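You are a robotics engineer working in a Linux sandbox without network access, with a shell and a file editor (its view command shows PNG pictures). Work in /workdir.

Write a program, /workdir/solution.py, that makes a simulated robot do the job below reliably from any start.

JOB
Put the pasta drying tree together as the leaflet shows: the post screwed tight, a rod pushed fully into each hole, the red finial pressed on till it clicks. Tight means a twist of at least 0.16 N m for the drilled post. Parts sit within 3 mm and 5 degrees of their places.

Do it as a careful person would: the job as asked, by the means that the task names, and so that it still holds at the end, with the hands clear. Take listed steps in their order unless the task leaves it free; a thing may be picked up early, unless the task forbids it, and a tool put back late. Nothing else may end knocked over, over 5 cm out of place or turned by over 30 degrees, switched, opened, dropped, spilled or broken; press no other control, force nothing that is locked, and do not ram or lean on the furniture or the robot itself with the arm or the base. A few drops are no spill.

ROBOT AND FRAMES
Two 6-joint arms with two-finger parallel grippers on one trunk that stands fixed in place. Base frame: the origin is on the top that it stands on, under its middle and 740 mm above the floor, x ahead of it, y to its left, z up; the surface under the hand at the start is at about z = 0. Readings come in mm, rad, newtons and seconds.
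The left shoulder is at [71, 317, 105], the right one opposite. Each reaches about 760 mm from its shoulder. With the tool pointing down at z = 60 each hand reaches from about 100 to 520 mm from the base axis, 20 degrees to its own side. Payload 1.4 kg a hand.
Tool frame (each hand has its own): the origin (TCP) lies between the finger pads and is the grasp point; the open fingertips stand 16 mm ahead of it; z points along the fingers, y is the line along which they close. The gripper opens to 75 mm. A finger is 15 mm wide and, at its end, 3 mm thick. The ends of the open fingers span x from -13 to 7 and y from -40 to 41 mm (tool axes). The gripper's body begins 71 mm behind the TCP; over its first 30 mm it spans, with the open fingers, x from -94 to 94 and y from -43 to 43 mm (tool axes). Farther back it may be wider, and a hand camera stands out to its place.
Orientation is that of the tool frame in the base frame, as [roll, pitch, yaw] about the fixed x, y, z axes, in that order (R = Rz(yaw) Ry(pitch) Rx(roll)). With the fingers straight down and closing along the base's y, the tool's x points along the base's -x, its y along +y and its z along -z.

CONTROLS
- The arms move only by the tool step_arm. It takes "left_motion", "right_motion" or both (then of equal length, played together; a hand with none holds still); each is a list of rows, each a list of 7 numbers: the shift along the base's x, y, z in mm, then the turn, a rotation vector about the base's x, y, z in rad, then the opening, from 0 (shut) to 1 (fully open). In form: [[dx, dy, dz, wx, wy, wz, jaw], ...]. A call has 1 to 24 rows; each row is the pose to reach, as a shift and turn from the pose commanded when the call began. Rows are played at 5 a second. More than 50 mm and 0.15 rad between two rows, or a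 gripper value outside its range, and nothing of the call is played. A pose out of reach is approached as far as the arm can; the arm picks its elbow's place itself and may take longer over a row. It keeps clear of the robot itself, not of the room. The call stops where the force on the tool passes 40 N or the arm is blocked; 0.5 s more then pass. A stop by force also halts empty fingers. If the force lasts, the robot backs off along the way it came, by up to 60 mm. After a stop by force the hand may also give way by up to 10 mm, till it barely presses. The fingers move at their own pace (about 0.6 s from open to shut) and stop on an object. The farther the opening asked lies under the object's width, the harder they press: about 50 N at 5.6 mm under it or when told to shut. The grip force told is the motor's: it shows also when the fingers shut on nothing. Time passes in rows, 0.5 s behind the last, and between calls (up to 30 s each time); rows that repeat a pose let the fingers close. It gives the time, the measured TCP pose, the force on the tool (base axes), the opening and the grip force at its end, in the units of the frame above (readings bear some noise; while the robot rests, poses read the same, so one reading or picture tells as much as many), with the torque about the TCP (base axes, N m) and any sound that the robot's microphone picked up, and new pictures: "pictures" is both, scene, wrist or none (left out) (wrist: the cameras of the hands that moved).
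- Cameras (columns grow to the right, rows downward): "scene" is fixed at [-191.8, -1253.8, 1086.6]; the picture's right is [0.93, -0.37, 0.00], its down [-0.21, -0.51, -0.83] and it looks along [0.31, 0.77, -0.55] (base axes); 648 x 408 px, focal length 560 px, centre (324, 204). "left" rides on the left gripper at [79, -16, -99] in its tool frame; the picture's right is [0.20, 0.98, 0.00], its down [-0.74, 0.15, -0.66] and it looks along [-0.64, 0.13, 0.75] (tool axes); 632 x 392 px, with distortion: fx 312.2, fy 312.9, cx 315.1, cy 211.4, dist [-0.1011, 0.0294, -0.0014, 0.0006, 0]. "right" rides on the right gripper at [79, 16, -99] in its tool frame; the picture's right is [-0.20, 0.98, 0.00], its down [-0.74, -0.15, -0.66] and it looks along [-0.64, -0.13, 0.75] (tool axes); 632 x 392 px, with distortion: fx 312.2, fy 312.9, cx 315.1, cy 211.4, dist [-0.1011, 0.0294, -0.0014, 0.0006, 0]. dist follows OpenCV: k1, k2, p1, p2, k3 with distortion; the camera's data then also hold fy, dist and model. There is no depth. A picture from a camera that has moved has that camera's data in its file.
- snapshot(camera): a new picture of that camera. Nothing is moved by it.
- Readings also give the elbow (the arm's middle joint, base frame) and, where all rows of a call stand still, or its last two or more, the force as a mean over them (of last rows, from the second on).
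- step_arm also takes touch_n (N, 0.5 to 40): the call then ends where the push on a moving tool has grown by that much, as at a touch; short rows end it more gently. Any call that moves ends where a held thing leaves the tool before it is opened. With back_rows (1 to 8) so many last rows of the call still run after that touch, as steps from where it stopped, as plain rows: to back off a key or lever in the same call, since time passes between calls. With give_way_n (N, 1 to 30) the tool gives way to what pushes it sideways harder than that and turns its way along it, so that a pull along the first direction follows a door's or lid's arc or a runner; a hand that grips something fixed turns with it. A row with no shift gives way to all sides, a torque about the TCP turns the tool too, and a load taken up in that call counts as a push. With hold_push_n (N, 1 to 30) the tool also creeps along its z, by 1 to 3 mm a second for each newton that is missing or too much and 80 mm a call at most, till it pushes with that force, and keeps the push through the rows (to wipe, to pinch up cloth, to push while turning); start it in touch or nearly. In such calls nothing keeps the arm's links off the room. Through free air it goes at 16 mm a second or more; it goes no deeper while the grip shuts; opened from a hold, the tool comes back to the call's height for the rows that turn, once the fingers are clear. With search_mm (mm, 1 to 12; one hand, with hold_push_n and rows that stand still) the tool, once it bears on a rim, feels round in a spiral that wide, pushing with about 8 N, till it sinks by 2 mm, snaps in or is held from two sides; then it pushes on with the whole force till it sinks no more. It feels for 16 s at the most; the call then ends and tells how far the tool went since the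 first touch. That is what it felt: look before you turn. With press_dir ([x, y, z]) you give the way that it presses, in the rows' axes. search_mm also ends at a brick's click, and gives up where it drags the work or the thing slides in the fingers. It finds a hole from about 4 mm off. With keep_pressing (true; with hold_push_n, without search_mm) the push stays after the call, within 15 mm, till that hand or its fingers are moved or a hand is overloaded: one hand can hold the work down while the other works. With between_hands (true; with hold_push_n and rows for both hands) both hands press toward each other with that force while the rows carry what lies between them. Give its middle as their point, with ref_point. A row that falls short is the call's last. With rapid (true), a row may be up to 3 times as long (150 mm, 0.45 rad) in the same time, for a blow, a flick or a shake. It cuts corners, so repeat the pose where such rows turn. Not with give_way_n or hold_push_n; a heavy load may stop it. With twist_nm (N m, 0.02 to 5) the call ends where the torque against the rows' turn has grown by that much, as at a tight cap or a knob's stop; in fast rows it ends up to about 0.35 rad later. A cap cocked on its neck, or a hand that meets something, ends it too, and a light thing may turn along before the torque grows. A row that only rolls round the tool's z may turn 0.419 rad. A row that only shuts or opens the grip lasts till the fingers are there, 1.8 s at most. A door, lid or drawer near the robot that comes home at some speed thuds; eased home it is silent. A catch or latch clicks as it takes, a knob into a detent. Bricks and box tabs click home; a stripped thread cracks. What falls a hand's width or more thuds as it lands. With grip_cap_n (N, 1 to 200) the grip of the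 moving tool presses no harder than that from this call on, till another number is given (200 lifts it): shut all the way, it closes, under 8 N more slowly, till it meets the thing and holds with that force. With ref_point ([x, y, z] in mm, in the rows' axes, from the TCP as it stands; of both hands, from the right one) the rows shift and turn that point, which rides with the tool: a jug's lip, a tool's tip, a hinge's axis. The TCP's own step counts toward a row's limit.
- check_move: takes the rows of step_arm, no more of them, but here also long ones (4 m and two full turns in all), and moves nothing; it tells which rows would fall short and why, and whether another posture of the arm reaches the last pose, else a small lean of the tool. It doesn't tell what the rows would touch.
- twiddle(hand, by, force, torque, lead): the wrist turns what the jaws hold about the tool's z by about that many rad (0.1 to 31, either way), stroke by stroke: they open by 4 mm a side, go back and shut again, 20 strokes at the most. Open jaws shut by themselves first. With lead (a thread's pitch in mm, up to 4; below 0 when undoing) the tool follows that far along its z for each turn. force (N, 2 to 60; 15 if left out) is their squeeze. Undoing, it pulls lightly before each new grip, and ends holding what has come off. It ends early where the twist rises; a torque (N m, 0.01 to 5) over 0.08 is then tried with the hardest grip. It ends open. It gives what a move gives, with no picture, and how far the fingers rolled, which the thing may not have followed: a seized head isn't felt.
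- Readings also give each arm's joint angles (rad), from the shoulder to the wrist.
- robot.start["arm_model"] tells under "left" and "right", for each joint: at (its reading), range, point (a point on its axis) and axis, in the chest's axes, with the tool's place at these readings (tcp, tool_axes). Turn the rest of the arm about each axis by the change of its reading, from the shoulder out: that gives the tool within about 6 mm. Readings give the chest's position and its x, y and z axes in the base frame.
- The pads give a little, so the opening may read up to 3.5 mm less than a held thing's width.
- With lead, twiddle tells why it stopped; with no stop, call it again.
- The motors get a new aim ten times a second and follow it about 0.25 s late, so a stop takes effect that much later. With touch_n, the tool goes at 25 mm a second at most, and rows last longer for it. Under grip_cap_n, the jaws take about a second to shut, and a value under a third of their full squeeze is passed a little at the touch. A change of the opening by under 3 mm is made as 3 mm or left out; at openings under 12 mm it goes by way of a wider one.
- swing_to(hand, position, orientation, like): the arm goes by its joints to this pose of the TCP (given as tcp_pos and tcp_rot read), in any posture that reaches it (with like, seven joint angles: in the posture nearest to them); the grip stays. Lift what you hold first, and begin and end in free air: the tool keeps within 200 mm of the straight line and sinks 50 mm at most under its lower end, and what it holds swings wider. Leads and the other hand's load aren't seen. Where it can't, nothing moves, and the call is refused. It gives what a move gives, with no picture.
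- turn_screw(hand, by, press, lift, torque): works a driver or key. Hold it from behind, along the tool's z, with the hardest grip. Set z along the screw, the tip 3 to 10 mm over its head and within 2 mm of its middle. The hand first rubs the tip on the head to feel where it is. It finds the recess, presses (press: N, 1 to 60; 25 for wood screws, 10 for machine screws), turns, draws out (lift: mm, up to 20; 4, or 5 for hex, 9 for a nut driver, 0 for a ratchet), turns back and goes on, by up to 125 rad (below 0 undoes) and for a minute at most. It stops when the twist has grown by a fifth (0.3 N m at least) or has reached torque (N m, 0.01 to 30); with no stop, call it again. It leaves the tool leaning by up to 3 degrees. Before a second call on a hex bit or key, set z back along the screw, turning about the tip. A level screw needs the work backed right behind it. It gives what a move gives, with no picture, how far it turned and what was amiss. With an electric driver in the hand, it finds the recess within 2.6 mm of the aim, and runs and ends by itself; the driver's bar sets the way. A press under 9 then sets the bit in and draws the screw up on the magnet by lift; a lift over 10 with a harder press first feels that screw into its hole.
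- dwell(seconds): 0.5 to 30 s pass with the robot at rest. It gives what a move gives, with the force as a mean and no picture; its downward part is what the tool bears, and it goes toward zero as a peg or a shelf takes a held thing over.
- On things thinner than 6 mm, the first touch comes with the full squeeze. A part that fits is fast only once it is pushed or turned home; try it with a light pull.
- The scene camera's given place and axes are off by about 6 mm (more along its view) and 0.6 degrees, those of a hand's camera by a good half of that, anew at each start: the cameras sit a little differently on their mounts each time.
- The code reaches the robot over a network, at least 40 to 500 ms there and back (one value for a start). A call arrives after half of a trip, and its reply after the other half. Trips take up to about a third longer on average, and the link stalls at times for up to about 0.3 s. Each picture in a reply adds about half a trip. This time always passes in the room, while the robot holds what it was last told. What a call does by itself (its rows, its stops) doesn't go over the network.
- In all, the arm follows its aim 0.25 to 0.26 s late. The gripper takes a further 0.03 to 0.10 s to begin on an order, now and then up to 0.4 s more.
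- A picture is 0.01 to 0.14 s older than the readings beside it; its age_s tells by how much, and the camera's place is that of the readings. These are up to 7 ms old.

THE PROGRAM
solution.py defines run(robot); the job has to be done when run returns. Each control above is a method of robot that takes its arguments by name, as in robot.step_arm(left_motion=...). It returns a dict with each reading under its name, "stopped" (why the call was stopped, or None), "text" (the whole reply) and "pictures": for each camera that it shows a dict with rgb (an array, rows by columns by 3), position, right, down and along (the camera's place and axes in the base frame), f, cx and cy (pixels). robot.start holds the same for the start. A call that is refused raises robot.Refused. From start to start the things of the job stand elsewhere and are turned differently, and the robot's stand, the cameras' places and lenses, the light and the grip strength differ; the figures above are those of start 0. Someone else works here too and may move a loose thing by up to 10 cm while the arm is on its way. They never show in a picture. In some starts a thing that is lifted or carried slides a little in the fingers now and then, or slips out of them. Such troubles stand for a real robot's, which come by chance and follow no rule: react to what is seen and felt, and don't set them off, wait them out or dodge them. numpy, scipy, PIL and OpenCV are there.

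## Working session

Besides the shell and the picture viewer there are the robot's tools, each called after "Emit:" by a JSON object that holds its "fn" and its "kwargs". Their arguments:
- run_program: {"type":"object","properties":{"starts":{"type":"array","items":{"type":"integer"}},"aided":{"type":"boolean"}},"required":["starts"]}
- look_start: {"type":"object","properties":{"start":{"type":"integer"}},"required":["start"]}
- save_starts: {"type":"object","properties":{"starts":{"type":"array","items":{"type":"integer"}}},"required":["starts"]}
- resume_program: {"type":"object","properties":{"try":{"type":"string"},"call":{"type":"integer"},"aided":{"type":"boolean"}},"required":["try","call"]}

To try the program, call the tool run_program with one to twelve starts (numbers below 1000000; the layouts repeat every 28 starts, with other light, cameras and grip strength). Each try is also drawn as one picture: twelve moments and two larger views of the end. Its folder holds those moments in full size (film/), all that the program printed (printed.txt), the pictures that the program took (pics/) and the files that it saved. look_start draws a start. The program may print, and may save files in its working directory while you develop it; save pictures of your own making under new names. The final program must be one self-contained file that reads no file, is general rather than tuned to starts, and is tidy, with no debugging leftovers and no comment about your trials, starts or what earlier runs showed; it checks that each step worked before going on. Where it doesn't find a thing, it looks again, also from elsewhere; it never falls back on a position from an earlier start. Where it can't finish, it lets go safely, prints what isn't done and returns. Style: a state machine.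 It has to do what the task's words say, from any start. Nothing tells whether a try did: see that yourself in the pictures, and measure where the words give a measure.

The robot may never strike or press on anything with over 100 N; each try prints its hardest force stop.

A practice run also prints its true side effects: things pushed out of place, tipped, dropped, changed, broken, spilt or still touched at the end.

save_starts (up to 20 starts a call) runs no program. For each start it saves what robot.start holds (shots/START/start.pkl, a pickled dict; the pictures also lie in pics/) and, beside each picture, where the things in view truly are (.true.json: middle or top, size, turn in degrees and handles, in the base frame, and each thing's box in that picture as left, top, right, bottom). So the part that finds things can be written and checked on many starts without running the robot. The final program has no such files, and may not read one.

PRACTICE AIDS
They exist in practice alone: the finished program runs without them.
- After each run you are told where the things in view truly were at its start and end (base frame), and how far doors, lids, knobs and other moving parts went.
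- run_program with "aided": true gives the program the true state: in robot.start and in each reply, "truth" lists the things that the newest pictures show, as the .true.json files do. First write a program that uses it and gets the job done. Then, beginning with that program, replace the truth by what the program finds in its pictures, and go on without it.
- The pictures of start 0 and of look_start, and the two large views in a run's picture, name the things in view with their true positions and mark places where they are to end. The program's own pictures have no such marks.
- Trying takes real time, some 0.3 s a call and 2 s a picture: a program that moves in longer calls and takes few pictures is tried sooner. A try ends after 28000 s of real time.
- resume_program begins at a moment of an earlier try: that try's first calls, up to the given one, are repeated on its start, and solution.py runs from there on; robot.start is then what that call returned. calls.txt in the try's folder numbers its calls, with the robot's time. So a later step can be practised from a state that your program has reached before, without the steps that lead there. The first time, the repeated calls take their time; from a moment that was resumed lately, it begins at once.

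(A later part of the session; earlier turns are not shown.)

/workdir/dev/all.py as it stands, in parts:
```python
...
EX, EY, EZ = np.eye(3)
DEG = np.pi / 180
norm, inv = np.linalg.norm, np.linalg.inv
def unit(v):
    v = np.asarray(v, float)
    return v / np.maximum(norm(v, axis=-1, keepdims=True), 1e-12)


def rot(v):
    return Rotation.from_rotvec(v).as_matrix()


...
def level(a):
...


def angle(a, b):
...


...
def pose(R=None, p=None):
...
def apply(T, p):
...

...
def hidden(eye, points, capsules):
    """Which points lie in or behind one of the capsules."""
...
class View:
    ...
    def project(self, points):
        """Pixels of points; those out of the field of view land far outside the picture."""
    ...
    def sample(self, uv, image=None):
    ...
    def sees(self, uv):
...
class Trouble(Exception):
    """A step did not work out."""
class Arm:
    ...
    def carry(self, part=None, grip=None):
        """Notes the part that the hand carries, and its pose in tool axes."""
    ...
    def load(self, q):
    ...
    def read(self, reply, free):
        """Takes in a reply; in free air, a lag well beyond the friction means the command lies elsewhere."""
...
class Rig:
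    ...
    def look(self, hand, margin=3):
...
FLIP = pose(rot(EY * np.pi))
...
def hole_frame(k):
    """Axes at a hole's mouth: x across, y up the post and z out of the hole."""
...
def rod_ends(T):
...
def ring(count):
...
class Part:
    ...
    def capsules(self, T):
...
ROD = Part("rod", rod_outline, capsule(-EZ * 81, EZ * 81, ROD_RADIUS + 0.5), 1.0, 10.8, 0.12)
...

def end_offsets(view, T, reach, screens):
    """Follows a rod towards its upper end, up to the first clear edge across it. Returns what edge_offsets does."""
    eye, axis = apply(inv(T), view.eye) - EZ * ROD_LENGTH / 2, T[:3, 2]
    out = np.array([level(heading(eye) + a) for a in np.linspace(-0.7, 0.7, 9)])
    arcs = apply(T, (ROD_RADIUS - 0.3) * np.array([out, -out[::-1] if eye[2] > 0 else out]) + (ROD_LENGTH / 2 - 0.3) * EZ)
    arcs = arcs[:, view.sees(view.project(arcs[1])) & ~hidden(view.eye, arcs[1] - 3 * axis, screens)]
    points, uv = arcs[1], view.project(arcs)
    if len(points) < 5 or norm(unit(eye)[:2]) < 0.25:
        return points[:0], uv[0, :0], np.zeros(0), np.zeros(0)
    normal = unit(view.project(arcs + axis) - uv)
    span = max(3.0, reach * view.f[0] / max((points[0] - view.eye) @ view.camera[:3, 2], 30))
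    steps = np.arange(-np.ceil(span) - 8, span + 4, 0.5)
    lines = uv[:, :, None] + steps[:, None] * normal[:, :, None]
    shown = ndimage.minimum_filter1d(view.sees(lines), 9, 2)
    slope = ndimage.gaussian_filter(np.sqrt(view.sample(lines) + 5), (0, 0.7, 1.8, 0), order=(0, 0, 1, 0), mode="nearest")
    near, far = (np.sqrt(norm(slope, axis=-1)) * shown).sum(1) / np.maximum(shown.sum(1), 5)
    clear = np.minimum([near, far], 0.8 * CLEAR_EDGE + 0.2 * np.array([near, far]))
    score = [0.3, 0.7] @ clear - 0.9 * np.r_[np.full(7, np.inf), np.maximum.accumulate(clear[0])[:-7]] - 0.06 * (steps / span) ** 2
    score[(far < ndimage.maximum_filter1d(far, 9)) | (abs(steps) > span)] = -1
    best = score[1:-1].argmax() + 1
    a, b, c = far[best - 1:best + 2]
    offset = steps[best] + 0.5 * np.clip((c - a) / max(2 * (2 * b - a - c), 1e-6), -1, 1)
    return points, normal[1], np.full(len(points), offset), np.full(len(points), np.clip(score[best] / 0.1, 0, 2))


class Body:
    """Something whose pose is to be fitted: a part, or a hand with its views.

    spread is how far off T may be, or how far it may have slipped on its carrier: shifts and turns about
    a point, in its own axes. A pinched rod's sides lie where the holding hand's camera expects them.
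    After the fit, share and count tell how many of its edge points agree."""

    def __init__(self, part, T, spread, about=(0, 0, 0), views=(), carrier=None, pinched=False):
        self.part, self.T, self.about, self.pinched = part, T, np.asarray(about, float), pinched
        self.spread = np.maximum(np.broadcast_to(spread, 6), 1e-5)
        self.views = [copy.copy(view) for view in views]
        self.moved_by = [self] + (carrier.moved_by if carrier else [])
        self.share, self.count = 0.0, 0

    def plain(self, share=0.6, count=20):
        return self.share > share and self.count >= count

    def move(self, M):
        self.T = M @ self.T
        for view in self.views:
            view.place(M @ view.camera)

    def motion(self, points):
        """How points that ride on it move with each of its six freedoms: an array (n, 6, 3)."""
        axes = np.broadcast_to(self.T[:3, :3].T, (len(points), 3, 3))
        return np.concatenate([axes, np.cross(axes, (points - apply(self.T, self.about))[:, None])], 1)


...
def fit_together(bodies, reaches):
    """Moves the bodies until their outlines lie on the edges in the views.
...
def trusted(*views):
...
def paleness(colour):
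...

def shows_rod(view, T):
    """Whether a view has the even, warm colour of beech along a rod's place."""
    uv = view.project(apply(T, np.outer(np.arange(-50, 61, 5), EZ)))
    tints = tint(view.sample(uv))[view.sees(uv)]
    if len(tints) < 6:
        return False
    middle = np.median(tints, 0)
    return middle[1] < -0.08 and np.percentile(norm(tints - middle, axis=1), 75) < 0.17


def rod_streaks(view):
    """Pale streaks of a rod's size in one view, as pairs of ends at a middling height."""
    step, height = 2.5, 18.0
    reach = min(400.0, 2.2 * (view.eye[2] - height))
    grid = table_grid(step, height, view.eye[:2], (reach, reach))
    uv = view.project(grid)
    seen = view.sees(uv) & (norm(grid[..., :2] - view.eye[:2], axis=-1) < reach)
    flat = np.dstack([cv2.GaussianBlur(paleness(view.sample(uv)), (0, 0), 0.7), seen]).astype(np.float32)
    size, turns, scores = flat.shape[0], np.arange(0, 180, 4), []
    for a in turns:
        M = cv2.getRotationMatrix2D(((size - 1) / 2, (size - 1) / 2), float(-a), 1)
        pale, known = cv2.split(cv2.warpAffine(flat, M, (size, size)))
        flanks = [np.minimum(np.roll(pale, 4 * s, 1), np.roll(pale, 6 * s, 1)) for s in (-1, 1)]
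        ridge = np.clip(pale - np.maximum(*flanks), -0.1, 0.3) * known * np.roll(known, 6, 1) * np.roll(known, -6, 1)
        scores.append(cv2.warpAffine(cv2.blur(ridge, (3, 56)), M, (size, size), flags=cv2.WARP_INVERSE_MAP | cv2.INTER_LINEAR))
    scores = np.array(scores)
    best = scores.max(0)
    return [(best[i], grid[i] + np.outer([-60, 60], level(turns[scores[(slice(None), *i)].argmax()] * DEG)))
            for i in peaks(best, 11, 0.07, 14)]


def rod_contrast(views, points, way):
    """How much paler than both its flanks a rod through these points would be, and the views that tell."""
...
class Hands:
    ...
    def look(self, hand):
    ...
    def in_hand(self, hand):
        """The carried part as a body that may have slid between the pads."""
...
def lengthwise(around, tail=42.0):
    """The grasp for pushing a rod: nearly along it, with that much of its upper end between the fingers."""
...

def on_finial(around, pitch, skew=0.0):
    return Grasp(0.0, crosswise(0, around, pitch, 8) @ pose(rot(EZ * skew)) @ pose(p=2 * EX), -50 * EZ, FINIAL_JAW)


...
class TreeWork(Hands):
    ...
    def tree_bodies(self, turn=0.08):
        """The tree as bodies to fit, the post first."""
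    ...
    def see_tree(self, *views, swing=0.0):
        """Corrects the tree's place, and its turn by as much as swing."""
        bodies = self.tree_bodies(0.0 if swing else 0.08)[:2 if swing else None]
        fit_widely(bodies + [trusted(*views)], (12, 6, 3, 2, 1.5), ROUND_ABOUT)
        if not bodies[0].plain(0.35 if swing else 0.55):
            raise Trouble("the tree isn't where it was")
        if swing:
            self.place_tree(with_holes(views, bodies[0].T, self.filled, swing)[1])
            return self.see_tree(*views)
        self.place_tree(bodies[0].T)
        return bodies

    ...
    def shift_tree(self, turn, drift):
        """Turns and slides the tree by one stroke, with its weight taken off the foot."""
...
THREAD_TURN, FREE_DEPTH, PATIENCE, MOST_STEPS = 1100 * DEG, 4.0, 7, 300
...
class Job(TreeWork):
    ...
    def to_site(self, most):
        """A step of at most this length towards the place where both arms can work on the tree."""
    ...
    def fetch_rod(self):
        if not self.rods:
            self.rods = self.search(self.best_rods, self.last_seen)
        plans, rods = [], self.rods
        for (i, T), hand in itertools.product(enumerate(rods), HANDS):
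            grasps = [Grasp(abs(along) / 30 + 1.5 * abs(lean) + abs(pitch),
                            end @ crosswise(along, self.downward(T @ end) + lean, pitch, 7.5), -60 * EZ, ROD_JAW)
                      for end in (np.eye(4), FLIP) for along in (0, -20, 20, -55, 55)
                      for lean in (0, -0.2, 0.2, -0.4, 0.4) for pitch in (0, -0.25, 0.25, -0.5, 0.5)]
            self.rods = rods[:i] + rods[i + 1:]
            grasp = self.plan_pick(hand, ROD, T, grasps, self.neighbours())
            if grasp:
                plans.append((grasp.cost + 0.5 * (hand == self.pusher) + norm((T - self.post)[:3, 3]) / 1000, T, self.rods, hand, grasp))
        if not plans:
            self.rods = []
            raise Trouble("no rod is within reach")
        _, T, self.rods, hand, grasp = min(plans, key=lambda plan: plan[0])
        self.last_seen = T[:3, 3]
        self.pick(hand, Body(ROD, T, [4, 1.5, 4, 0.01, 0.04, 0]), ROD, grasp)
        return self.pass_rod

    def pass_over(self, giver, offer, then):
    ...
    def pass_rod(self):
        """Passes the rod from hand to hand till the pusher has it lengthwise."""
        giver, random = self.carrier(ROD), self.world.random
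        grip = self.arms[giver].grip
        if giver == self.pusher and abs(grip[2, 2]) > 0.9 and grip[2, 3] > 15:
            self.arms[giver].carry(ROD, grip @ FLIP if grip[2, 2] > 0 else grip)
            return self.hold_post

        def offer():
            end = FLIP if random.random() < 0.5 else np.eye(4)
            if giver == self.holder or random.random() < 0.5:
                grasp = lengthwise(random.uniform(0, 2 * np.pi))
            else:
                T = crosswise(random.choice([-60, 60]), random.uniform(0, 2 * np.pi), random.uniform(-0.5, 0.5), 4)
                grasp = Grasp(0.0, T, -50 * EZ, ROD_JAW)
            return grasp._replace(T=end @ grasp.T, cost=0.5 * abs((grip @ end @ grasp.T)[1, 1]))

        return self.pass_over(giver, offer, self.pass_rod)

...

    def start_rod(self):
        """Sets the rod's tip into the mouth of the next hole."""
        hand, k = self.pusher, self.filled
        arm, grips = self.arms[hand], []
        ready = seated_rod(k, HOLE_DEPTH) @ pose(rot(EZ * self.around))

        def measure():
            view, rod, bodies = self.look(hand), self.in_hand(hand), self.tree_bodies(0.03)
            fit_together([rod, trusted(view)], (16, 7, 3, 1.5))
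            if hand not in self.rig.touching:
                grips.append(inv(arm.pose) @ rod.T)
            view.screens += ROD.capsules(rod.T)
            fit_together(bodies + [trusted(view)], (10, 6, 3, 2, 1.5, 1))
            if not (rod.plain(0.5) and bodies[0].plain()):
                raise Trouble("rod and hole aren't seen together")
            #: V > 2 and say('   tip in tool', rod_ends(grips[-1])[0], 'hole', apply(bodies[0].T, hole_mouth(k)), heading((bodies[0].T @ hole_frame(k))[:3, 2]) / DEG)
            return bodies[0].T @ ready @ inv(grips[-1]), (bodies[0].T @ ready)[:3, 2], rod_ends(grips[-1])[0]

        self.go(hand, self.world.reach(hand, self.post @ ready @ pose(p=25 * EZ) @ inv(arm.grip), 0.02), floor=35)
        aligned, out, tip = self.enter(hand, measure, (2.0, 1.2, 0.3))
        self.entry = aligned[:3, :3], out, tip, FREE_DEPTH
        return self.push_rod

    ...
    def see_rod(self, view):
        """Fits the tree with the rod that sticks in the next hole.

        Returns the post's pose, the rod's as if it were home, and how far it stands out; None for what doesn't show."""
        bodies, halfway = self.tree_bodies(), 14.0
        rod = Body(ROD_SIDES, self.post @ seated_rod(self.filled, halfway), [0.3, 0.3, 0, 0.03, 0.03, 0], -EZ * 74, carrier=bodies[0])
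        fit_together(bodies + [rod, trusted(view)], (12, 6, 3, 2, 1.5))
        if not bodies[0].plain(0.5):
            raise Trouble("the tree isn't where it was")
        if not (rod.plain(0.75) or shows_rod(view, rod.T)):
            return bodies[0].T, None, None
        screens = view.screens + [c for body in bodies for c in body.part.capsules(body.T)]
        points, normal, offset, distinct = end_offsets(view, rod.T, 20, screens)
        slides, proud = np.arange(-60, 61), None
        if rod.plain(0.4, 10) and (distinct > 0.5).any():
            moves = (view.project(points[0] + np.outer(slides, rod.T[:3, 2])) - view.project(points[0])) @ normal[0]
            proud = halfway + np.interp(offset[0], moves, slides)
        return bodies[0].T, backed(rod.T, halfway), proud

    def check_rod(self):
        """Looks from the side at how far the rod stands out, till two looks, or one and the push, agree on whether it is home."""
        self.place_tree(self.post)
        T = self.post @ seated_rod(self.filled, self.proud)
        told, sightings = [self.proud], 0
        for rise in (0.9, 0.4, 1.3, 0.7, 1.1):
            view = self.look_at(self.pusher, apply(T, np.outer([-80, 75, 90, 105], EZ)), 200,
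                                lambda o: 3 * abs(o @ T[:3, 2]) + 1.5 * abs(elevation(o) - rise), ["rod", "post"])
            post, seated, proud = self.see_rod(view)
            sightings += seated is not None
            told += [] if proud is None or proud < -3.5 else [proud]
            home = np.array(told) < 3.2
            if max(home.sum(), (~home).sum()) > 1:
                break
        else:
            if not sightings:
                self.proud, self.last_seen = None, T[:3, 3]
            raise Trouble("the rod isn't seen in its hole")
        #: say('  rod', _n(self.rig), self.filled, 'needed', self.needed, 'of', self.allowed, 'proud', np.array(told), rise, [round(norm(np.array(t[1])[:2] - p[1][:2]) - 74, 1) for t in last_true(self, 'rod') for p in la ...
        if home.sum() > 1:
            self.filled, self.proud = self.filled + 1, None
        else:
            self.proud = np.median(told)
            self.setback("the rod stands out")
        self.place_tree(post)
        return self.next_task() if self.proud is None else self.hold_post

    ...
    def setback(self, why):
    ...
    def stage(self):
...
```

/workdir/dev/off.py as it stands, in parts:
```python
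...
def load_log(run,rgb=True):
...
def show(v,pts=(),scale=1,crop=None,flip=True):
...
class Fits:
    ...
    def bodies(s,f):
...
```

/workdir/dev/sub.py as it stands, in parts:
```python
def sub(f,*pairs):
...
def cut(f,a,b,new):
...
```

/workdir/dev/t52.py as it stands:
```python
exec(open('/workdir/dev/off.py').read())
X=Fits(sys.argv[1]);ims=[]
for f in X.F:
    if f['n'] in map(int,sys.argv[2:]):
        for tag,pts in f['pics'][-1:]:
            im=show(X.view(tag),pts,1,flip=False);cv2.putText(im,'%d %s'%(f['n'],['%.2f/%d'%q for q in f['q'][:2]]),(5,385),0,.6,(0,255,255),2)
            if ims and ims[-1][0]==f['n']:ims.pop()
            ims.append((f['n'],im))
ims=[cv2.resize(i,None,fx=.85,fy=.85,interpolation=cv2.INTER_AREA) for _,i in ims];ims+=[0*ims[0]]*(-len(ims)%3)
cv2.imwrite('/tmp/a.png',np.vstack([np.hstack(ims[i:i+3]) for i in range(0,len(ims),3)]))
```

```bash
cd /workdir && cat >> dev/off.py <<'E'
class Lazy(Fits):
    """Fits that reads pictures on demand."""
    def __init__(s,run):
        s.run=run;s.L=load_log(run,False);s.F,s.VW=pickle.load(open(f'/workdir/runs/{run}/fits.pkl','rb'))
        for c in('left','right'):
            P=[r['pictures'][c] for _,_,r in s.L if c in r['pictures']];F=sorted(glob.glob(f'/workdir/runs/{run}/pics/*_{c}.png'),key=lambda f:int(os.path.basename(f).split('_')[0]))
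            for p,f in zip(P[::-1],F[::-1]):p['file_']=f
    def view(s,tag,*a):
        p=s.L[tag][2]['pictures'][s.VW[tag][0]];p['rgb']=cv2.imread(p['file_'])[...,::-1];v=Fits.view(s,tag,*a);del p['rgb'];return v
RUNS=sorted(os.path.basename(os.path.dirname(f)) for f in glob.glob('/workdir/runs/*/fits.pkl') if int(f.split('/')[3][:3])in(33,38,39) or int(f.split('/')[3][:3])>39)
def tag_of(f):return f['pre'][-1][4][0][0]
def sheet(ims,n=3,s=1):
    ims=[cv2.resize(i,None,fx=s,fy=s,interpolation=cv2.INTER_AREA) for i in ims];ims+=[0*ims[0]]*(-len(ims)%n)
    cv2.imwrite('/tmp/a.png',np.vstack([np.hstack(ims[i:i+n]) for i in range(0,len(ims),n)]))
E
cat > dev/t55.py <<'E'
exec(open('/workdir/dev/off.py').read())
def root(view,post,k):
    hole=post@hole_frame(k)
    spots=apply(hole,[[0,y,0] for y in(0,2,-2,11,-11)]);uv=view.project(spots);p=paleness(view.sample(uv))
    ok=view.sees(uv).all() and not hidden(view.eye,spots[:1],view.screens).any()
    return p[:3].mean()-p[3:].min(),unit(view.eye-hole[:3,3])@hole[:3,2],ok
R=[]
for run in RUNS:
    X=Lazy(run)
    for f in X.F:
        if f['who']=='see_rod':
            v=X.view(tag_of(f));absent=run=='039_start66' and 745<f['n']<800 or run=='033_start16' and f['n']>819
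            T=f['T'][-2];t,c=rod_contrast([v],apply(T,np.outer(np.arange(-50,61,5),EZ)),T[:3,2])
            R.append((absent,f['n'],f['q'][-2][0],t.sum()/max(c.sum(),1),*root(v,f['T'][0],f['filled'])))
R=np.array(R,float);np.set_printoptions(precision=2)
print(R[R[:,0]==1,1:].T)
P=R[R[:,0]==0];print(len(P),np.percentile(P[:,2:],[0,3,10,50,90],axis=0));print(P[(P[:,4]<.4)|(P[:,2]<.85)][:,1:])
E
python3 dev/t55.py
```

```text
[[823.   825.   831.   847.   853.   869.   871.   873.   875.   877.   885.   887.   889.   891.   893.   901.   907.   749.   751.   753.   755.   757.   770.
  773.   776.   778.   780.   790.   792.   794.  ]
 [  0.48   0.45   0.72   0.62   0.69   0.41   0.38   0.59   0.67   0.61   0.59   0.32   0.5    0.53   0.34   0.53   0.71   0.59   0.19   0.62   0.41   0.66   0.62
    0.44   0.72   0.53   0.56   0.44   0.47   0.56]
 [ -0.02  -0.04   0.01  -0.04   0.01  -0.03   0.05  -0.04  -0.03   0.01  -0.02   0.11  -0.07  -0.03  -0.05  -0.03  -0.06   0.01  -0.05  -0.04  -0.06   0.02  -0.05
    0.09  -0.02  -0.05  -0.04  -0.08  -0.07  -0.04]
 [ -1.35  -0.18  -1.87  -1.38  -1.92  -1.54  -1.6   -1.36  -1.42  -1.51  -1.28  -1.62  -1.08  -1.56  -1.07  -1.49  -1.83  -0.81  -1.03  -0.81  -0.08  -0.8   -0.95
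   -0.97  -0.97  -1.01  -1.08  -0.8   -0.93  -0.74]
 [  0.71   0.73   0.93   0.5    0.95   0.7    0.54   0.59   0.6    0.6    0.7    0.75   0.73   0.7    0.7    0.52   0.95   0.57   0.62   0.68   0.34   0.54   0.53
    0.42   0.51   0.53   0.65   0.5    0.49   0.51]
 [  0.     0.     1.     1.     1.     1.     1.     1.     1.     1.     1.     1.     1.     1.     1.     1.     1.     1.     1.     1.     1.     1.     1.
    1.     1.     1.     1.     1.     1.     1.  ]]
111 [[ 0.28 -0.1  -0.11  0.37  0.  ]
 [ 0.43 -0.09  0.08  0.42  0.  ]
 [ 0.65 -0.07  0.22  0.44  0.  ]
 [ 0.94  0.08  0.51  0.57  1.  ]
 [ 1.    0.23  0.84  0.71  1.  ]]
[[346.     1.     0.24   0.09   0.43   0.  ]
 [561.     1.     0.06  -0.11   0.58   1.  ]
 [642.     0.97   0.09   0.19   0.46   1.  ]
 [667.     1.     0.05   0.13   0.4    0.  ]
 [669.     0.75  -0.1    0.07   0.51   1.  ]
 [721.     0.78  -0.     0.27   0.63   1.  ]
 [778.     0.81   0.03   0.37   0.68   1.  ]
 [833.     0.91   0.13   0.27   0.5    1.  ]
 [506.     0.41   0.08   0.39   0.46   0.  ]
 [674.     0.73  -0.02   0.59   0.7    1.  ]
 [325.     1.    -0.08   0.35   0.5    1.  ]
 [381.     0.97   0.23   0.25   0.49   1.  ]
 [577.     1.     0.02   0.39   0.68   1.  ]
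 [579.     0.97   0.07   0.38   0.53   1.  ]
 [602.     0.97  -0.07   0.25   0.52   0.  ]
 [604.     1.     0.13   0.22   0.6    1.  ]
 [660.     0.28  -0.09   0.07   0.49   1.  ]
 [662.     0.38  -0.1    0.3    0.59   0.  ]
 [674.     0.84   0.11   0.55   0.46   1.  ]
 [748.     1.    -0.02   0.22   0.42   1.  ]
 [308.     0.53   0.13   0.33   0.47   1.  ]
 [361.     1.     0.18   0.34   0.45   1.  ]
 [436.     0.97   0.19   0.39   0.46   1.  ]
 [708.     0.5    0.07   0.81   0.61   1.  ]
 [712.     0.72  -0.02   0.66   0.78   1.  ]
 [785.     0.5    0.06   0.86   0.69   1.  ]
 [341.     0.69   0.03   0.82   0.56   1.  ]
 [343.     0.62   0.04   0.84   0.53   1.  ]
 [514.     0.97   0.22   0.4    0.48   1.  ]
 [564.     0.62   0.08   0.57   0.55   1.  ]
 [715.     0.8   -0.03   0.39   0.74   1.  ]
 [289.     0.94  -0.08   0.31   0.59   1.  ]
 [343.     0.91   0.2    0.15   0.58   0.  ]
 [393.     1.     0.02   0.07   0.51   1.  ]
 [476.     1.     0.23   0.36   0.49   1.  ]
 [581.     1.    -0.09   0.11   0.49   0.  ]
 [671.     1.     0.15   0.25   0.52   1.  ]
 [754.     0.66  -0.01   0.63   0.62   1.  ]
 [811.     0.72   0.14   0.93   0.68   1.  ]
 [262.     0.38   0.08   0.89   0.42   1.  ]
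 [264.     0.9   -0.1    0.29   0.4    1.  ]
 [321.     0.69   0.03   0.92   0.44   1.  ]
 [429.     0.74   0.03   0.84   0.51   1.  ]
 [770.     0.65   0.11   0.25   0.58   0.  ]
 [261.     0.91  -0.09   0.24   0.45   0.  ]
 [311.     0.97  -0.09   0.35   0.48   0.  ]
 [384.     1.     0.17   0.23   0.49   1.  ]
 [463.     1.     0.08   0.24   0.51   1.  ]
 [516.     0.72   0.03   0.4    0.37   0.  ]
 [518.     1.     0.2    0.14   0.5    1.  ]
 [565.     0.56   0.02   0.59   0.47   1.  ]
 [910.     0.6    0.16   0.35   0.61   0.  ]
 [912.     0.65  -0.05   0.9    0.58   1.  ]
 [474.     0.81  -0.05   0.68   0.44   1.  ]
 [589.     0.78  -0.02   0.35   0.44   1.  ]]
```

```bash
cd /workdir && cat > /tmp/e.py <<'E'
exec(open('dev/sub.py').read())
cut('e','def shows_rod(view, T):','def rod_streaks','''def gapes(view, hole):
    """Whether a view shows a hole of the post dark and empty."""
    spots = apply(hole, np.outer([0, 2, -2, 11, -11], EY))
    uv = view.project(spots)
    pale = paleness(view.sample(uv))
    return view.sees(uv).all() and not hidden(view.eye, spots[:1], view.screens)[0] and pale[:3].mean() < pale[3:].min() - 0.45


''')
sub('e','def end_offsets(view, T, reach, screens):','def end_offsets(view, T, reach, screens, lean=0.0):',
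'normal = unit(view.project(arcs + axis) - uv)','normal = unit(view.project(arcs + axis + lean) - uv)',
'''class Body:
''','''def swung_rod(view, T, tool):
    """The pose of a rod that is held lengthwise, turned between the pads till its tip lies where the view shows it."""
    points, normal, offset, distinct = end_offsets(view, T @ FLIP, 42, [], tool[:3, 0])
    if not (distinct > 0.5).any():
        return T
    swings = [tool @ pose(rot(EY * pitch)) @ inv(tool) for pitch in np.arange(-0.5, 0.5, 0.005)]
    moves = (view.project(np.array([apply(swing, points[0]) for swing in swings])) - view.project(points[0])) @ normal[0]
    return swings[abs(moves - offset[0]).argmin()] @ T


class Body:
''')
sub('i','if not (rod.plain(0.75) or shows_rod(view, rod.T)):','if gapes(view, bodies[0].T @ hole_frame(self.filled)):')
E
python3 /tmp/e.py; cat > dev/t56.py <<'E'
exec(open('/workdir/dev/off.py').read())
ims=[];allx=[]
for run in RUNS:
    X=Lazy(run);G=collections.defaultdict(list)
    for f in X.F:
        if f['who']=='measure' and f['pre'][0][0]=='rod':
            tag=tag_of(f);v=X.view(tag);P=X.VW[tag][1];_,T0,sp,ab,_,_=f['pre'][0]
            T1=swung_rod(v,T0,P);b=Body(ROD,T1,sp,ab,pinched=True);fit_together([b,trusted(v)],(16,7,3,1.5))
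            x=[rod_ends(inv(P)@T)[0][0] for T in(T0,f['T'][0],T1,b.T)];G[f['filled']].append((f['n'],*x))
            if abs(x[1]-x[3])>2 and not(run=='039_start66' and f['filled']==6 and f['n']%5):
                im=np.ascontiguousarray(show(v,[apply(T,np.vstack([6*ring(12)+EZ*s*85 for s in(-1,1)])) for T in(b.T,f['T'][0])],1.3,flip=False)[:,340:470]);cv2.putText(im,run[-2:]+' '+str(f['n']),(5,500),0,.5,(0,255,255),1);ims.append(im)
    for k,g in G.items():
        g=np.array(g);allx.append(g[0,4]-g[0,1])
        if abs(g[:,2]-g[:,4]).max()>2 or abs(g[:,3]-g[:,4]).max()>5:print(run[-2:],k,int(g[0,0]),'pre %.0f'%g[0,1],'old',g[:,2].round().astype(int),'swung',g[:,3].round().astype(int),'new',g[:,4].round().astype(int))
print(np.sort(allx).round().astype(int));print(len(ims));sheet(ims[:24],12)
E
python3 dev/t56.py | tr -s ' '
```

```text
12 4 701 pre 21 old [20 19 20] swung [20 19 43] new [20 19 42]
12 8 944 pre 18 old [17 16 17 12] swung [16 16 16 38] new [17 17 17 39]
16 0 227 pre 17 old [17 17 13] swung [ 16 17 -23] new [ 17 17 -21]
16 3 405 pre 19 old [11 11 11 11] swung [31 12 12 33] new [31 11 11 33]
16 5 543 pre 23 old [17 18 18 15] swung [18 18 18 42] new [17 18 18 40]
16 8 791 pre 13 old [12 12 11 12 9] swung [13 10 10 10 7] new [12 11 10 10 7]
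19 1 356 pre 22 old [22 22 23 18] swung [20 21 21 10] new [22 22 22 18]
t2 4 470 pre 19 old [32 19 19 18] swung [19 18 18 17] new [32 19 19 18]
t2 5 535 pre 23 old [24 23 23 23 18] swung [25 23 23 23 47] new [24 23 23 23 47]
t2 6 624 pre 21 old [23 23 20] swung [24 24 46] new [23 23 45]
t2 8 765 pre 17 old [16 16 16 16] swung [13 14 14 39] new [16 16 16 40]
44 5 545 pre 27 old [23 23 19] swung [23 23 46] new [23 23 47]
44 6 626 pre 19 old [8 8 9 8] swung [ 9 9 9 32] new [ 8 9 9 32]
44 7 687 pre 20 old [14 15 15 15 11] swung [15 15 15 16 38] new [17 15 15 15 37]
45 3 456 pre 23 old [21 21 21 21] swung [21 21 21 17] new [21 21 21 17]
45 4 509 pre 15 old [17 17 3] swung [17 17 18] new [17 17 3]
45 6 645 pre 22 old [22 22 22 22 22 21] swung [23 23 23 23 22 22] new [22 22 22 19 22 21]
45 8 794 pre 23 old [22 23 22] swung [22 23 46] new [18 23 46]
63 4 487 pre 21 old [20 20 16] swung [20 21 44] new [20 20 43]
63 5 546 pre 23 old [22 22 22] swung [23 23 45] new [22 22 45]
63 7 666 pre 20 old [20 20 17] swung [21 21 43] new [20 20 43]
63 8 735 pre 20 old [16 17 17 14 21 26 22 22 22 22] swung [19 20 42 15 48 25 25 25 21 25] new [16 17 41 14 45 19 22 22 22 19]
66 5 548 pre 21 old [23 23 17] swung [22 23 44] new [23 23 44]
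66 6 597 pre 17 old [13 4 -5 19 10 13 6 7 5 11 14 17 21 7 11 14 11 12 35 22 8 10 14 17 4 8 5 9 13 10] swung [ 20 -7 -4 -4 23 -4 -4 -3 -4 -22 -22 -22 -22 -22 12 -22 0 -23 -22 -22 -22 12 -22 -22 -22 9 -22 10 -22 -22] new [ 13 -8 -5 -5 11 -5 -8 -5 -5 -23 -26 -23 -23 -23 11 -23 -8 -23 -23 -23 -23 10 -23 -23 -23 8 -23 9 -23 -25]
76 0 234 pre 20 old [20 20 20 16] swung [ 19 19 20 -23] new [ 20 20 20 -21]
76 3 397 pre 23 old [26 24 24 24 24 20] swung [ 24 24 24 24 24 -22] new [ 26 24 24 24 24 -34]
76 7 630 pre 26 old [22 23 22] swung [21 22 45] new [22 23 45]
[-11 -8 -6 -6 -5 -4 -4 -4 -4 -3 -3 -3 -3 -3 -2 -2 -2 -1 -1 -1 -1 -1 -1 -1 -1 -1 0 0 0 0 0 0 0 0 0 0 0 0 0 0 0 0
 0 0 0 0 0 0 0 0 0 0 0 1 1 1 1 1 1 1 1 1 1 2 2 2 2 2 2 2 2 2 3 3 4 4 4 5 7 12 13]
32
```

View /tmp/a.png

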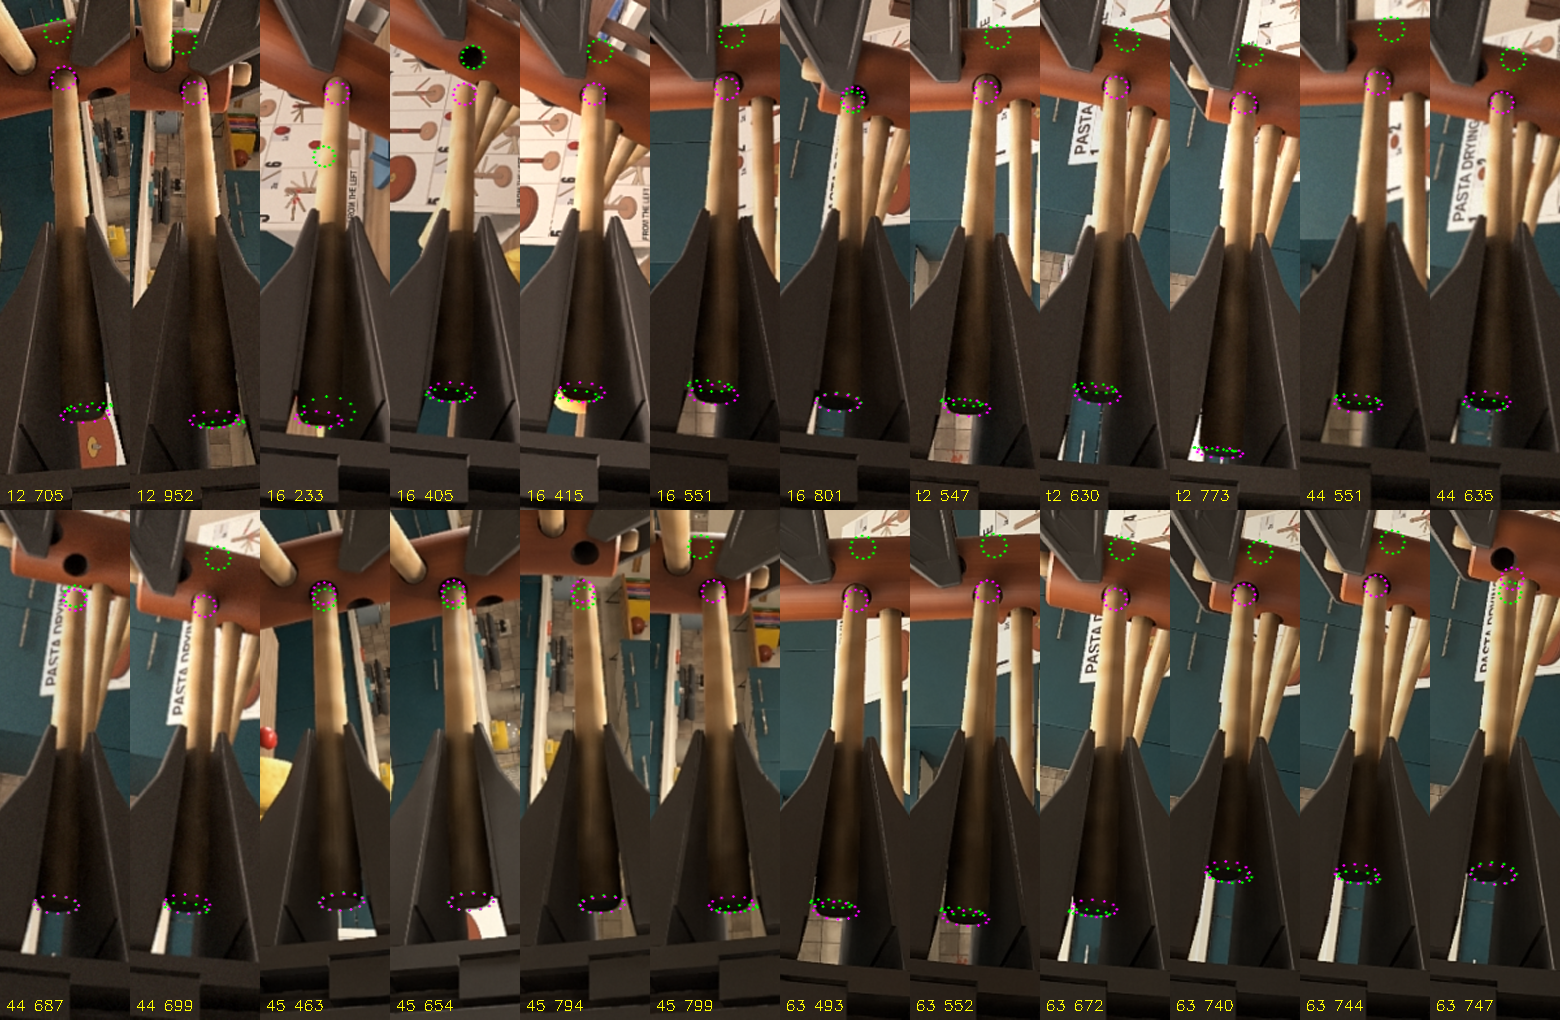

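```bash
cd /workdir && cat > dev/t57.py <<'E'
exec(open('/workdir/dev/off.py').read())
D=[];PI=np.arange(-0.5,0.4,0.004)
for run in RUNS:
    X=Lazy(run);G=collections.defaultdict(list)
    for f in X.F:
        if f['who']=='measure' and f['pre'][0][0]=='rod':G[f['filled']].append(f)
    for k,g in G.items():
        xs=[rod_ends(inv(X.VW[tag_of(f)][1])@f['T'][0])[0][0] for f in g]
        for j,f in enumerate(g[:-1]):
            tag=tag_of(f);v=X.view(tag);P=X.VW[tag][1];T0=f['pre'][0][1];tip=rod_ends(inv(P)@T0)[0]
            x=np.median(xs[:-1]) if (run[-2:],k)!=('66',6) else -5 if f['n']<629 else -23
            spots=np.array([apply(P@pose(rot(EY*p)),tip+[[5,y,0] for y in(-2.5,-1.2,0,1.2,2.5)]) for p in PI])
            D.append((run[-2:],f['n'],j,(x-tip[0])/127,v.sample(v.project(spots)).mean(1)))
pickle.dump(D,open('/tmp/D.pkl','wb'));print(len(D))
im=np.array([d[4] for d in D]).transpose(1,0,2)[...,::-1].clip(0,255).astype(np.uint8);im=cv2.resize(im,None,fx=6,fy=2.5,interpolation=cv2.INTER_NEAREST)
for i,d in enumerate(D):cv2.circle(im,(6*i+3,int((d[3]+.5)/.004*2.5)),1,(0,255,0),-1)
cv2.imwrite('/tmp/a.png',im)
E
python3 dev/t57.py
```

```text
290
```

View /tmp/a.png

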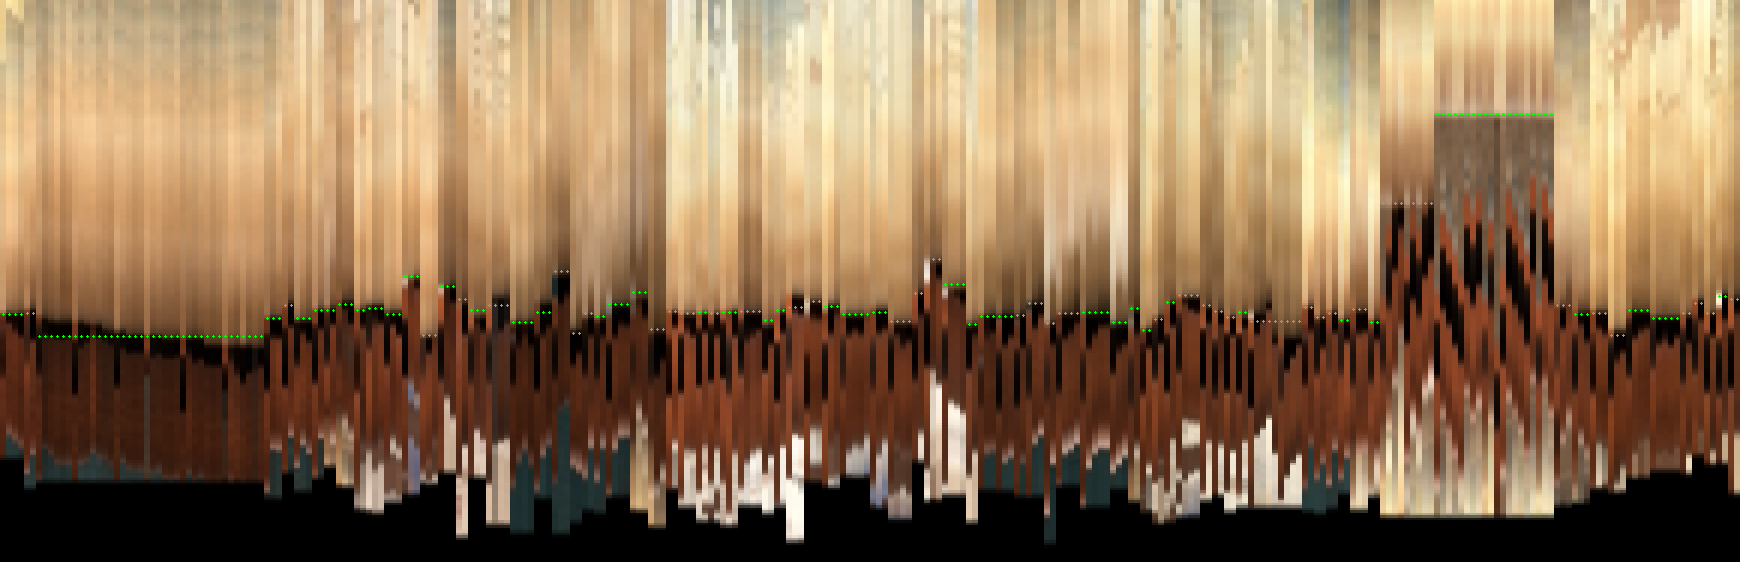

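```bash
cd /workdir && cat > dev/t58.py <<'E'
import pickle,numpy as np
from scipy import ndimage
np.set_printoptions(precision=3,suppress=True,linewidth=170)
D=pickle.load(open('/tmp/D.pkl','rb'));PI=np.arange(-0.5,0.4,0.004)
for name,fn in(('sqrt',lambda c:np.sqrt(c+5)),('log',lambda c:6*np.log(c+25))):
  for sg in(1.5,2.5):
    A=[]
    for r,n,j,p,c in D:
        s=np.linalg.norm(ndimage.gaussian_filter1d(fn(c),sg,0,1,mode='nearest'),axis=1)
        A.append((s[(PI>-.42)&(PI<p-.065)].max(),s[abs(PI-p)<.035].max()))
    A=np.array(A);print(name,sg,np.sort(A[:,0])[[-1,-2,-4,-8,-16,-30,-145]],np.sort(A[:,1])[[0,1,3,7,15,30,145]])
E
python3 dev/t58.py
```

```text
sqrt 1.5 [0.694 0.629 0.576 0.476 0.386 0.354 0.233] [0.292 0.337 0.431 0.464 0.819 1.037 1.935]
sqrt 2.5 [0.615 0.57  0.518 0.345 0.325 0.281 0.21 ] [0.182 0.332 0.37  0.482 0.578 0.69  1.37 ]
log 1.5 [0.658 0.61  0.536 0.385 0.35  0.304 0.212] [0.325 0.365 0.428 0.516 0.821 1.026 2.389]
log 2.5 [0.572 0.55  0.519 0.343 0.288 0.257 0.191] [0.197 0.366 0.401 0.512 0.566 0.706 1.679]
```

```bash
cd /workdir && cat > /tmp/e.py <<'E'
exec(open('dev/sub.py').read())
sub('e','def end_offsets(view, T, reach, screens, lean=0.0):','def end_offsets(view, T, reach, screens):',
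'normal = unit(view.project(arcs + axis + lean) - uv)','normal = unit(view.project(arcs + axis) - uv)')
cut('e','def swung_rod(','class Body:','''def rod_swing(view, tool, tip):
    """How a rod that is held lengthwise has plainly turned between the pads: its tip is the first edge along it."""
    pitches = np.arange(-0.42, 0.3, 0.004)
    spots = np.array([apply(tool @ pose(rot(EY * pitch)), tip + 5 * EX + np.outer(range(-2, 3), EY)) for pitch in pitches])
    colour = np.log(view.sample(view.project(spots)).mean(1) + 25)
    slope, near = norm(ndimage.gaussian_filter1d(colour, 1.5, 0, 1, mode="nearest"), axis=1), abs(pitches) < 0.08
    edges = (slope > np.where(near, 0.055, 0.12)) & (pitches + np.arctan2(tip[0], tip[2]) > -0.3)
    return pose(rot(EY * (pitches * edges * ~near)[edges.argmax()]))


''')
sub('h','''def on_finial(''','''def fit_to_push(grip):
    """Whether a rod lies in the hand much as that grasp has it."""
    return angle(grip[:3, 2], lengthwise(0).T[2, :3]) < 0.15 and grip[2, 3] > 15


def on_finial(''')
sub('i','''        grip = self.arms[giver].grip
        if giver == self.pusher and abs(grip[2, 2]) > 0.9 and grip[2, 3] > 15:
            self.arms[giver].carry(ROD, grip @ FLIP if grip[2, 2] > 0 else grip)
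            return self.hold_post
''','''        for grip in self.arms[giver].grip @ [np.eye(4), FLIP]:
            if giver == self.pusher and fit_to_push(grip):
                self.arms[giver].carry(ROD, grip)
                return self.hold_post
''',
'arm, grips = self.arms[hand], []','arm, grips, gaping = self.arms[hand], [], []',
'''            view, rod, bodies = self.look(hand), self.in_hand(hand), self.tree_bodies(0.03)
            fit_together([rod, trusted(view)], (16, 7, 3, 1.5))
            if hand not in self.rig.touching:
                grips.append(inv(arm.pose) @ rod.T)
            view.screens += ROD.capsules(rod.T)
            fit_together(bodies + [trusted(view)], (10, 6, 3, 2, 1.5, 1))
            if not (rod.plain(0.5) and bodies[0].plain()):
                raise Trouble("rod and hole aren't seen together")
''','''            view, bodies = self.look(hand), self.tree_bodies(0.03)
            if hand not in self.rig.touching:
                grips.append(self.rod_grip(hand, view))
            camera = trusted(view)
            camera.views[0].screens = view.screens + ROD.capsules(arm.pose @ grips[-1])
            fit_together(bodies + [camera], (10, 6, 3, 2, 1.5, 1))
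            if not bodies[0].plain():
                raise Trouble("the next hole isn't seen")
            gaping.append(gapes(view, bodies[0].T @ hole_frame(k)))
''',
'''        self.entry = aligned[:3, :3], out, tip, FREE_DEPTH
''','''        if gaping[-1]:
            raise Trouble("the rod's tip is beside the hole")
        self.entry = aligned[:3, :3], out, tip, FREE_DEPTH
''',
'''    def start_rod(self):''','''    def rod_grip(self, hand, view):
        """The pose in tool axes of the rod that a hand holds lengthwise."""
        arm = self.arms[hand]
        arm.carry(ROD, rod_swing(view, arm.pose, rod_ends(arm.grip)[0]) @ arm.grip)
        rod = self.in_hand(hand)
        fit_together([rod, trusted(view)], (16, 7, 3, 1.5))
        if not (rod.plain(0.5) and fit_to_push(arm.grip)):
            raise Trouble("the rod has turned in the fingers")
        return inv(arm.pose) @ rod.T

    def start_rod(self):''',
'''        told, sightings = [self.proud], 0
''','''        told, misses = [self.proud], 0
''',
'''            sightings += seated is not None
''','''            misses += seated is None
            if misses > 1:
                self.proud, self.rods, self.last_seen = None, [], T[:3, 3]
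                raise Trouble("the rod has fallen from its hole")
''',
'''            if max(home.sum(), (~home).sum()) > 1:
                break
        else:
            if not sightings:
                self.proud, self.last_seen = None, T[:3, 3]
            raise Trouble("the rod isn't seen in its hole")
''','''            if max(home.sum(), (~home).sum()) > 1 + misses:
                break
        else:
            raise Trouble("the rod's end isn't seen")
''',
'        if home.sum() > 1:\n','        if home.mean() > 0.5:\n',
'''            self.rods = []
            raise Trouble("no rod is within reach")
''','''            self.rods = []
            self.setback("no rod is within reach")
            self.shift_tree(1.5, self.to_site(40))
            return self.fetch_rod
''')
E
python3 /tmp/e.py; cat > dev/t59.py <<'E'
exec(open('/workdir/dev/off.py').read())
for run in RUNS[int(sys.argv[1]):]:
    X=Lazy(run);G=collections.defaultdict(list);last={}
    for f in X.F:
        if f['who']=='measure' and f['pre'][0][0]=='rod':G[f['filled']].append(f)
        if f['who']=='measure' and f['pre'][0][0]=='post' and f['filled']<9:last[f['filled'] if f['n']!=622 else 20]=f
    print(run,'gapes',[f['n'] for f in last.values() if gapes(X.view(tag_of(f)),f['T'][0]@hole_frame(f['filled']))])
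    for k,g in G.items():
        grip=inv(X.VW[tag_of(g[0])][1])@g[0]['pre'][0][1];xs=[rod_ends(grip)[0][0]]
        for f in g[:-1]:
            tag=tag_of(f);grip=rod_swing(X.view(tag),X.VW[tag][1],rod_ends(grip)[0])@grip;xs.append(rod_ends(grip)[0][0])
        if np.ptp(xs)>1:print(' ',k,np.round(xs).astype(int),fit_to_push(grip))
E
python3 dev/t59.py 0 | tr -s ' '
```

```text
033_start12 gapes []
033_start16 gapes []
 6 [12 42 9] True
033_start19 gapes []
038_start2 gapes []
038_start44 gapes []
 6 [19 8 8 8] True
038_start45 gapes []
039_start63 gapes []
039_start66 gapes [739, 622]
 6 [ 17 17 4 4 4 4 4 4 4 4 -23 -23 -23 -23 -23 -23 -23 -23 -23 -23 -23 -23 -23 -23 -23 -23 -23 -23 -23 -23] False
039_start76 gapes []
```

```bash
cd /workdir && cat > /tmp/e.py <<'E'
exec(open('dev/sub.py').read())
sub('i','''        if not (rod.plain(0.5) and fit_to_push(arm.grip)):
            raise Trouble("the rod has turned in the fingers")
        return inv(arm.pose) @ rod.T
''','''        grip = inv(arm.pose) @ rod.T
        if not (rod.plain(0.5) and fit_to_push(grip)):
            arm.carry(ROD, grip)
            raise Trouble("the rod has turned in the fingers")
        return grip
''',
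'''ROD, grasp)
        return self.pass_rod
''','''ROD, grasp)
        return self.turn_tree if self.setbacks[self.stage()] else self.pass_rod
''')
sub('h','if not bodies[0].plain(0.35 if swing else 0.55):','if not (bodies[0].plain(0.35 if swing else 0.55) or bodies[0].plain(0.7, 12)):')
E
python3 /tmp/e.py; cat > dev/t60.py <<'E'
exec(open('/workdir/dev/off.py').read())
# history of each rod's yaw / lateral offset relative to the post, from the truth in aided runs
for run in RUNS[:6]:
    L=load_log(run,False);H=collections.defaultdict(list)
    for i,(n,a,r) in enumerate(L):
        T=r.get('truth',[]) if n=='snapshot' else []
        p=[t for t in T if 'post' in t['name']]
        if not p or abs(p[0]['centre'][2]-168)>1:continue
        p=p[0]
        for t in T:
            if t['name']=='beech rod' and t['centre'][2]>120:
                k=round((t['centre'][2]-136)/18);d=np.array(t['centre'])-p['centre'];a=(p['yaw']-90+40*k)*DEG
                if abs(norm(d[:2])-74)<3 and abs(d@level(a)-74)<4:H[k].append((i,d@level(a+np.pi/2),(t['yaw']-a/DEG+90)%180-90,t['centre'][2]-136-18*k))
    print(run,*['%d:%.1f>%.1f(%.1f°,z%.1f)'%(k,np.mean([x[1] for x in h[:6]]),*np.mean([x[1:] for x in h[-10:]],0)) for k,h in sorted(H.items())])
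E
python3 dev/t60.py; python3 dev/t52.py 039_start63 442 594 596;  python3 - <<'E'
exec(open('/workdir/dev/off.py').read())
L=load_log('039_start63',False)
for i in range(441,447):print(i,L[i][0],L[i][2].get('right_tcp_pos'),L[i][2].get('right_grip_width'))
E
```

```text
033_start12 0:-0.8>-0.3(0.0°,z0.0) 1:-2.8>-2.1(-2.0°,z0.0) 2:0.4>3.3(2.0°,z0.0) 3:1.3>2.2(2.0°,z0.0) 4:0.8>1.2(1.0°,z0.0) 5:1.9>2.5(2.0°,z0.0) 6:1.9>2.1(2.0°,z0.0) 7:-1.1>-1.4(0.0°,z0.0) 8:0.6>1.2(1.0°,z-1.0)
033_start16 0:-0.6>-0.6(0.0°,z-0.1) 1:-1.1>-0.5(-0.9°,z0.0) 2:0.1>2.4(1.1°,z0.0) 3:-2.1>-1.8(-1.9°,z0.1) 4:-2.4>-2.4(-2.9°,z0.1) 5:-1.7>-2.8(-1.9°,z0.2) 6:-2.8>-2.7(-2.0°,z0.1) 7:-0.5>-1.8(-1.9°,z0.0)
033_start19 0:1.1>0.0(0.0°,z0.0) 1:1.5>2.0(2.0°,z0.0) 2:2.4>2.8(2.0°,z0.0) 3:1.7>0.7(1.0°,z0.0) 4:2.8>1.9(2.0°,z0.0) 5:-1.1>-0.7(0.0°,z0.0) 6:0.0>-0.6(0.0°,z0.0) 7:-0.3>-1.2(0.0°,z-1.0) 8:1.4>1.5(1.0°,z0.0)
038_start2 0:-0.3>0.8(0.0°,z-1.0) 1:-0.6>2.6(2.0°,z-2.0) 2:-0.6>2.6(2.0°,z-2.0) 3:-1.1>-0.6(-0.1°,z0.0) 4:0.2>0.2(0.0°,z-1.0) 5:-1.3>-0.6(0.0°,z0.0) 6:0.3>0.1(0.0°,z0.0) 7:-0.5>-2.6(-2.0°,z-1.8) 8:0.3>2.8(1.8°,z2.9)
038_start44 0:0.3>0.3(0.0°,z0.0) 1:-1.0>-0.1(0.0°,z-2.0) 2:-0.2>2.5(2.0°,z0.0) 3:-0.1>0.2(0.0°,z0.0) 4:0.9>2.0(1.0°,z0.0) 5:1.0>1.7(1.0°,z0.0) 6:1.7>1.9(1.0°,z-2.0) 7:-0.6>-1.8(-1.0°,z0.0) 8:1.5>1.8(1.0°,z1.0)
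038_start45 0:0.7>-0.1(0.0°,z-1.0) 1:-0.3>2.5(2.0°,z0.0) 2:0.9>3.8(2.0°,z0.0) 3:1.3>2.0(1.0°,z0.0) 4:0.0>0.9(0.0°,z0.0) 5:1.1>1.9(1.0°,z0.0) 6:1.3>1.2(1.0°,z0.0) 7:-0.0>-1.3(0.0°,z0.0) 8:1.5>-2.0(-2.0°,z2.0)
441 step_arm [301.7, -503.0, 75.0] 33.9
442 snapshot None None
443 step_arm [308.3, -501.8, 24.2] 33.8
444 step_arm [308.5, -500.9, 24.2] 0.0
445 step_arm [307.4, -501.5, 25.6] 0.0
446 step_arm [307.5, -501.6, 25.7] 34.0
```

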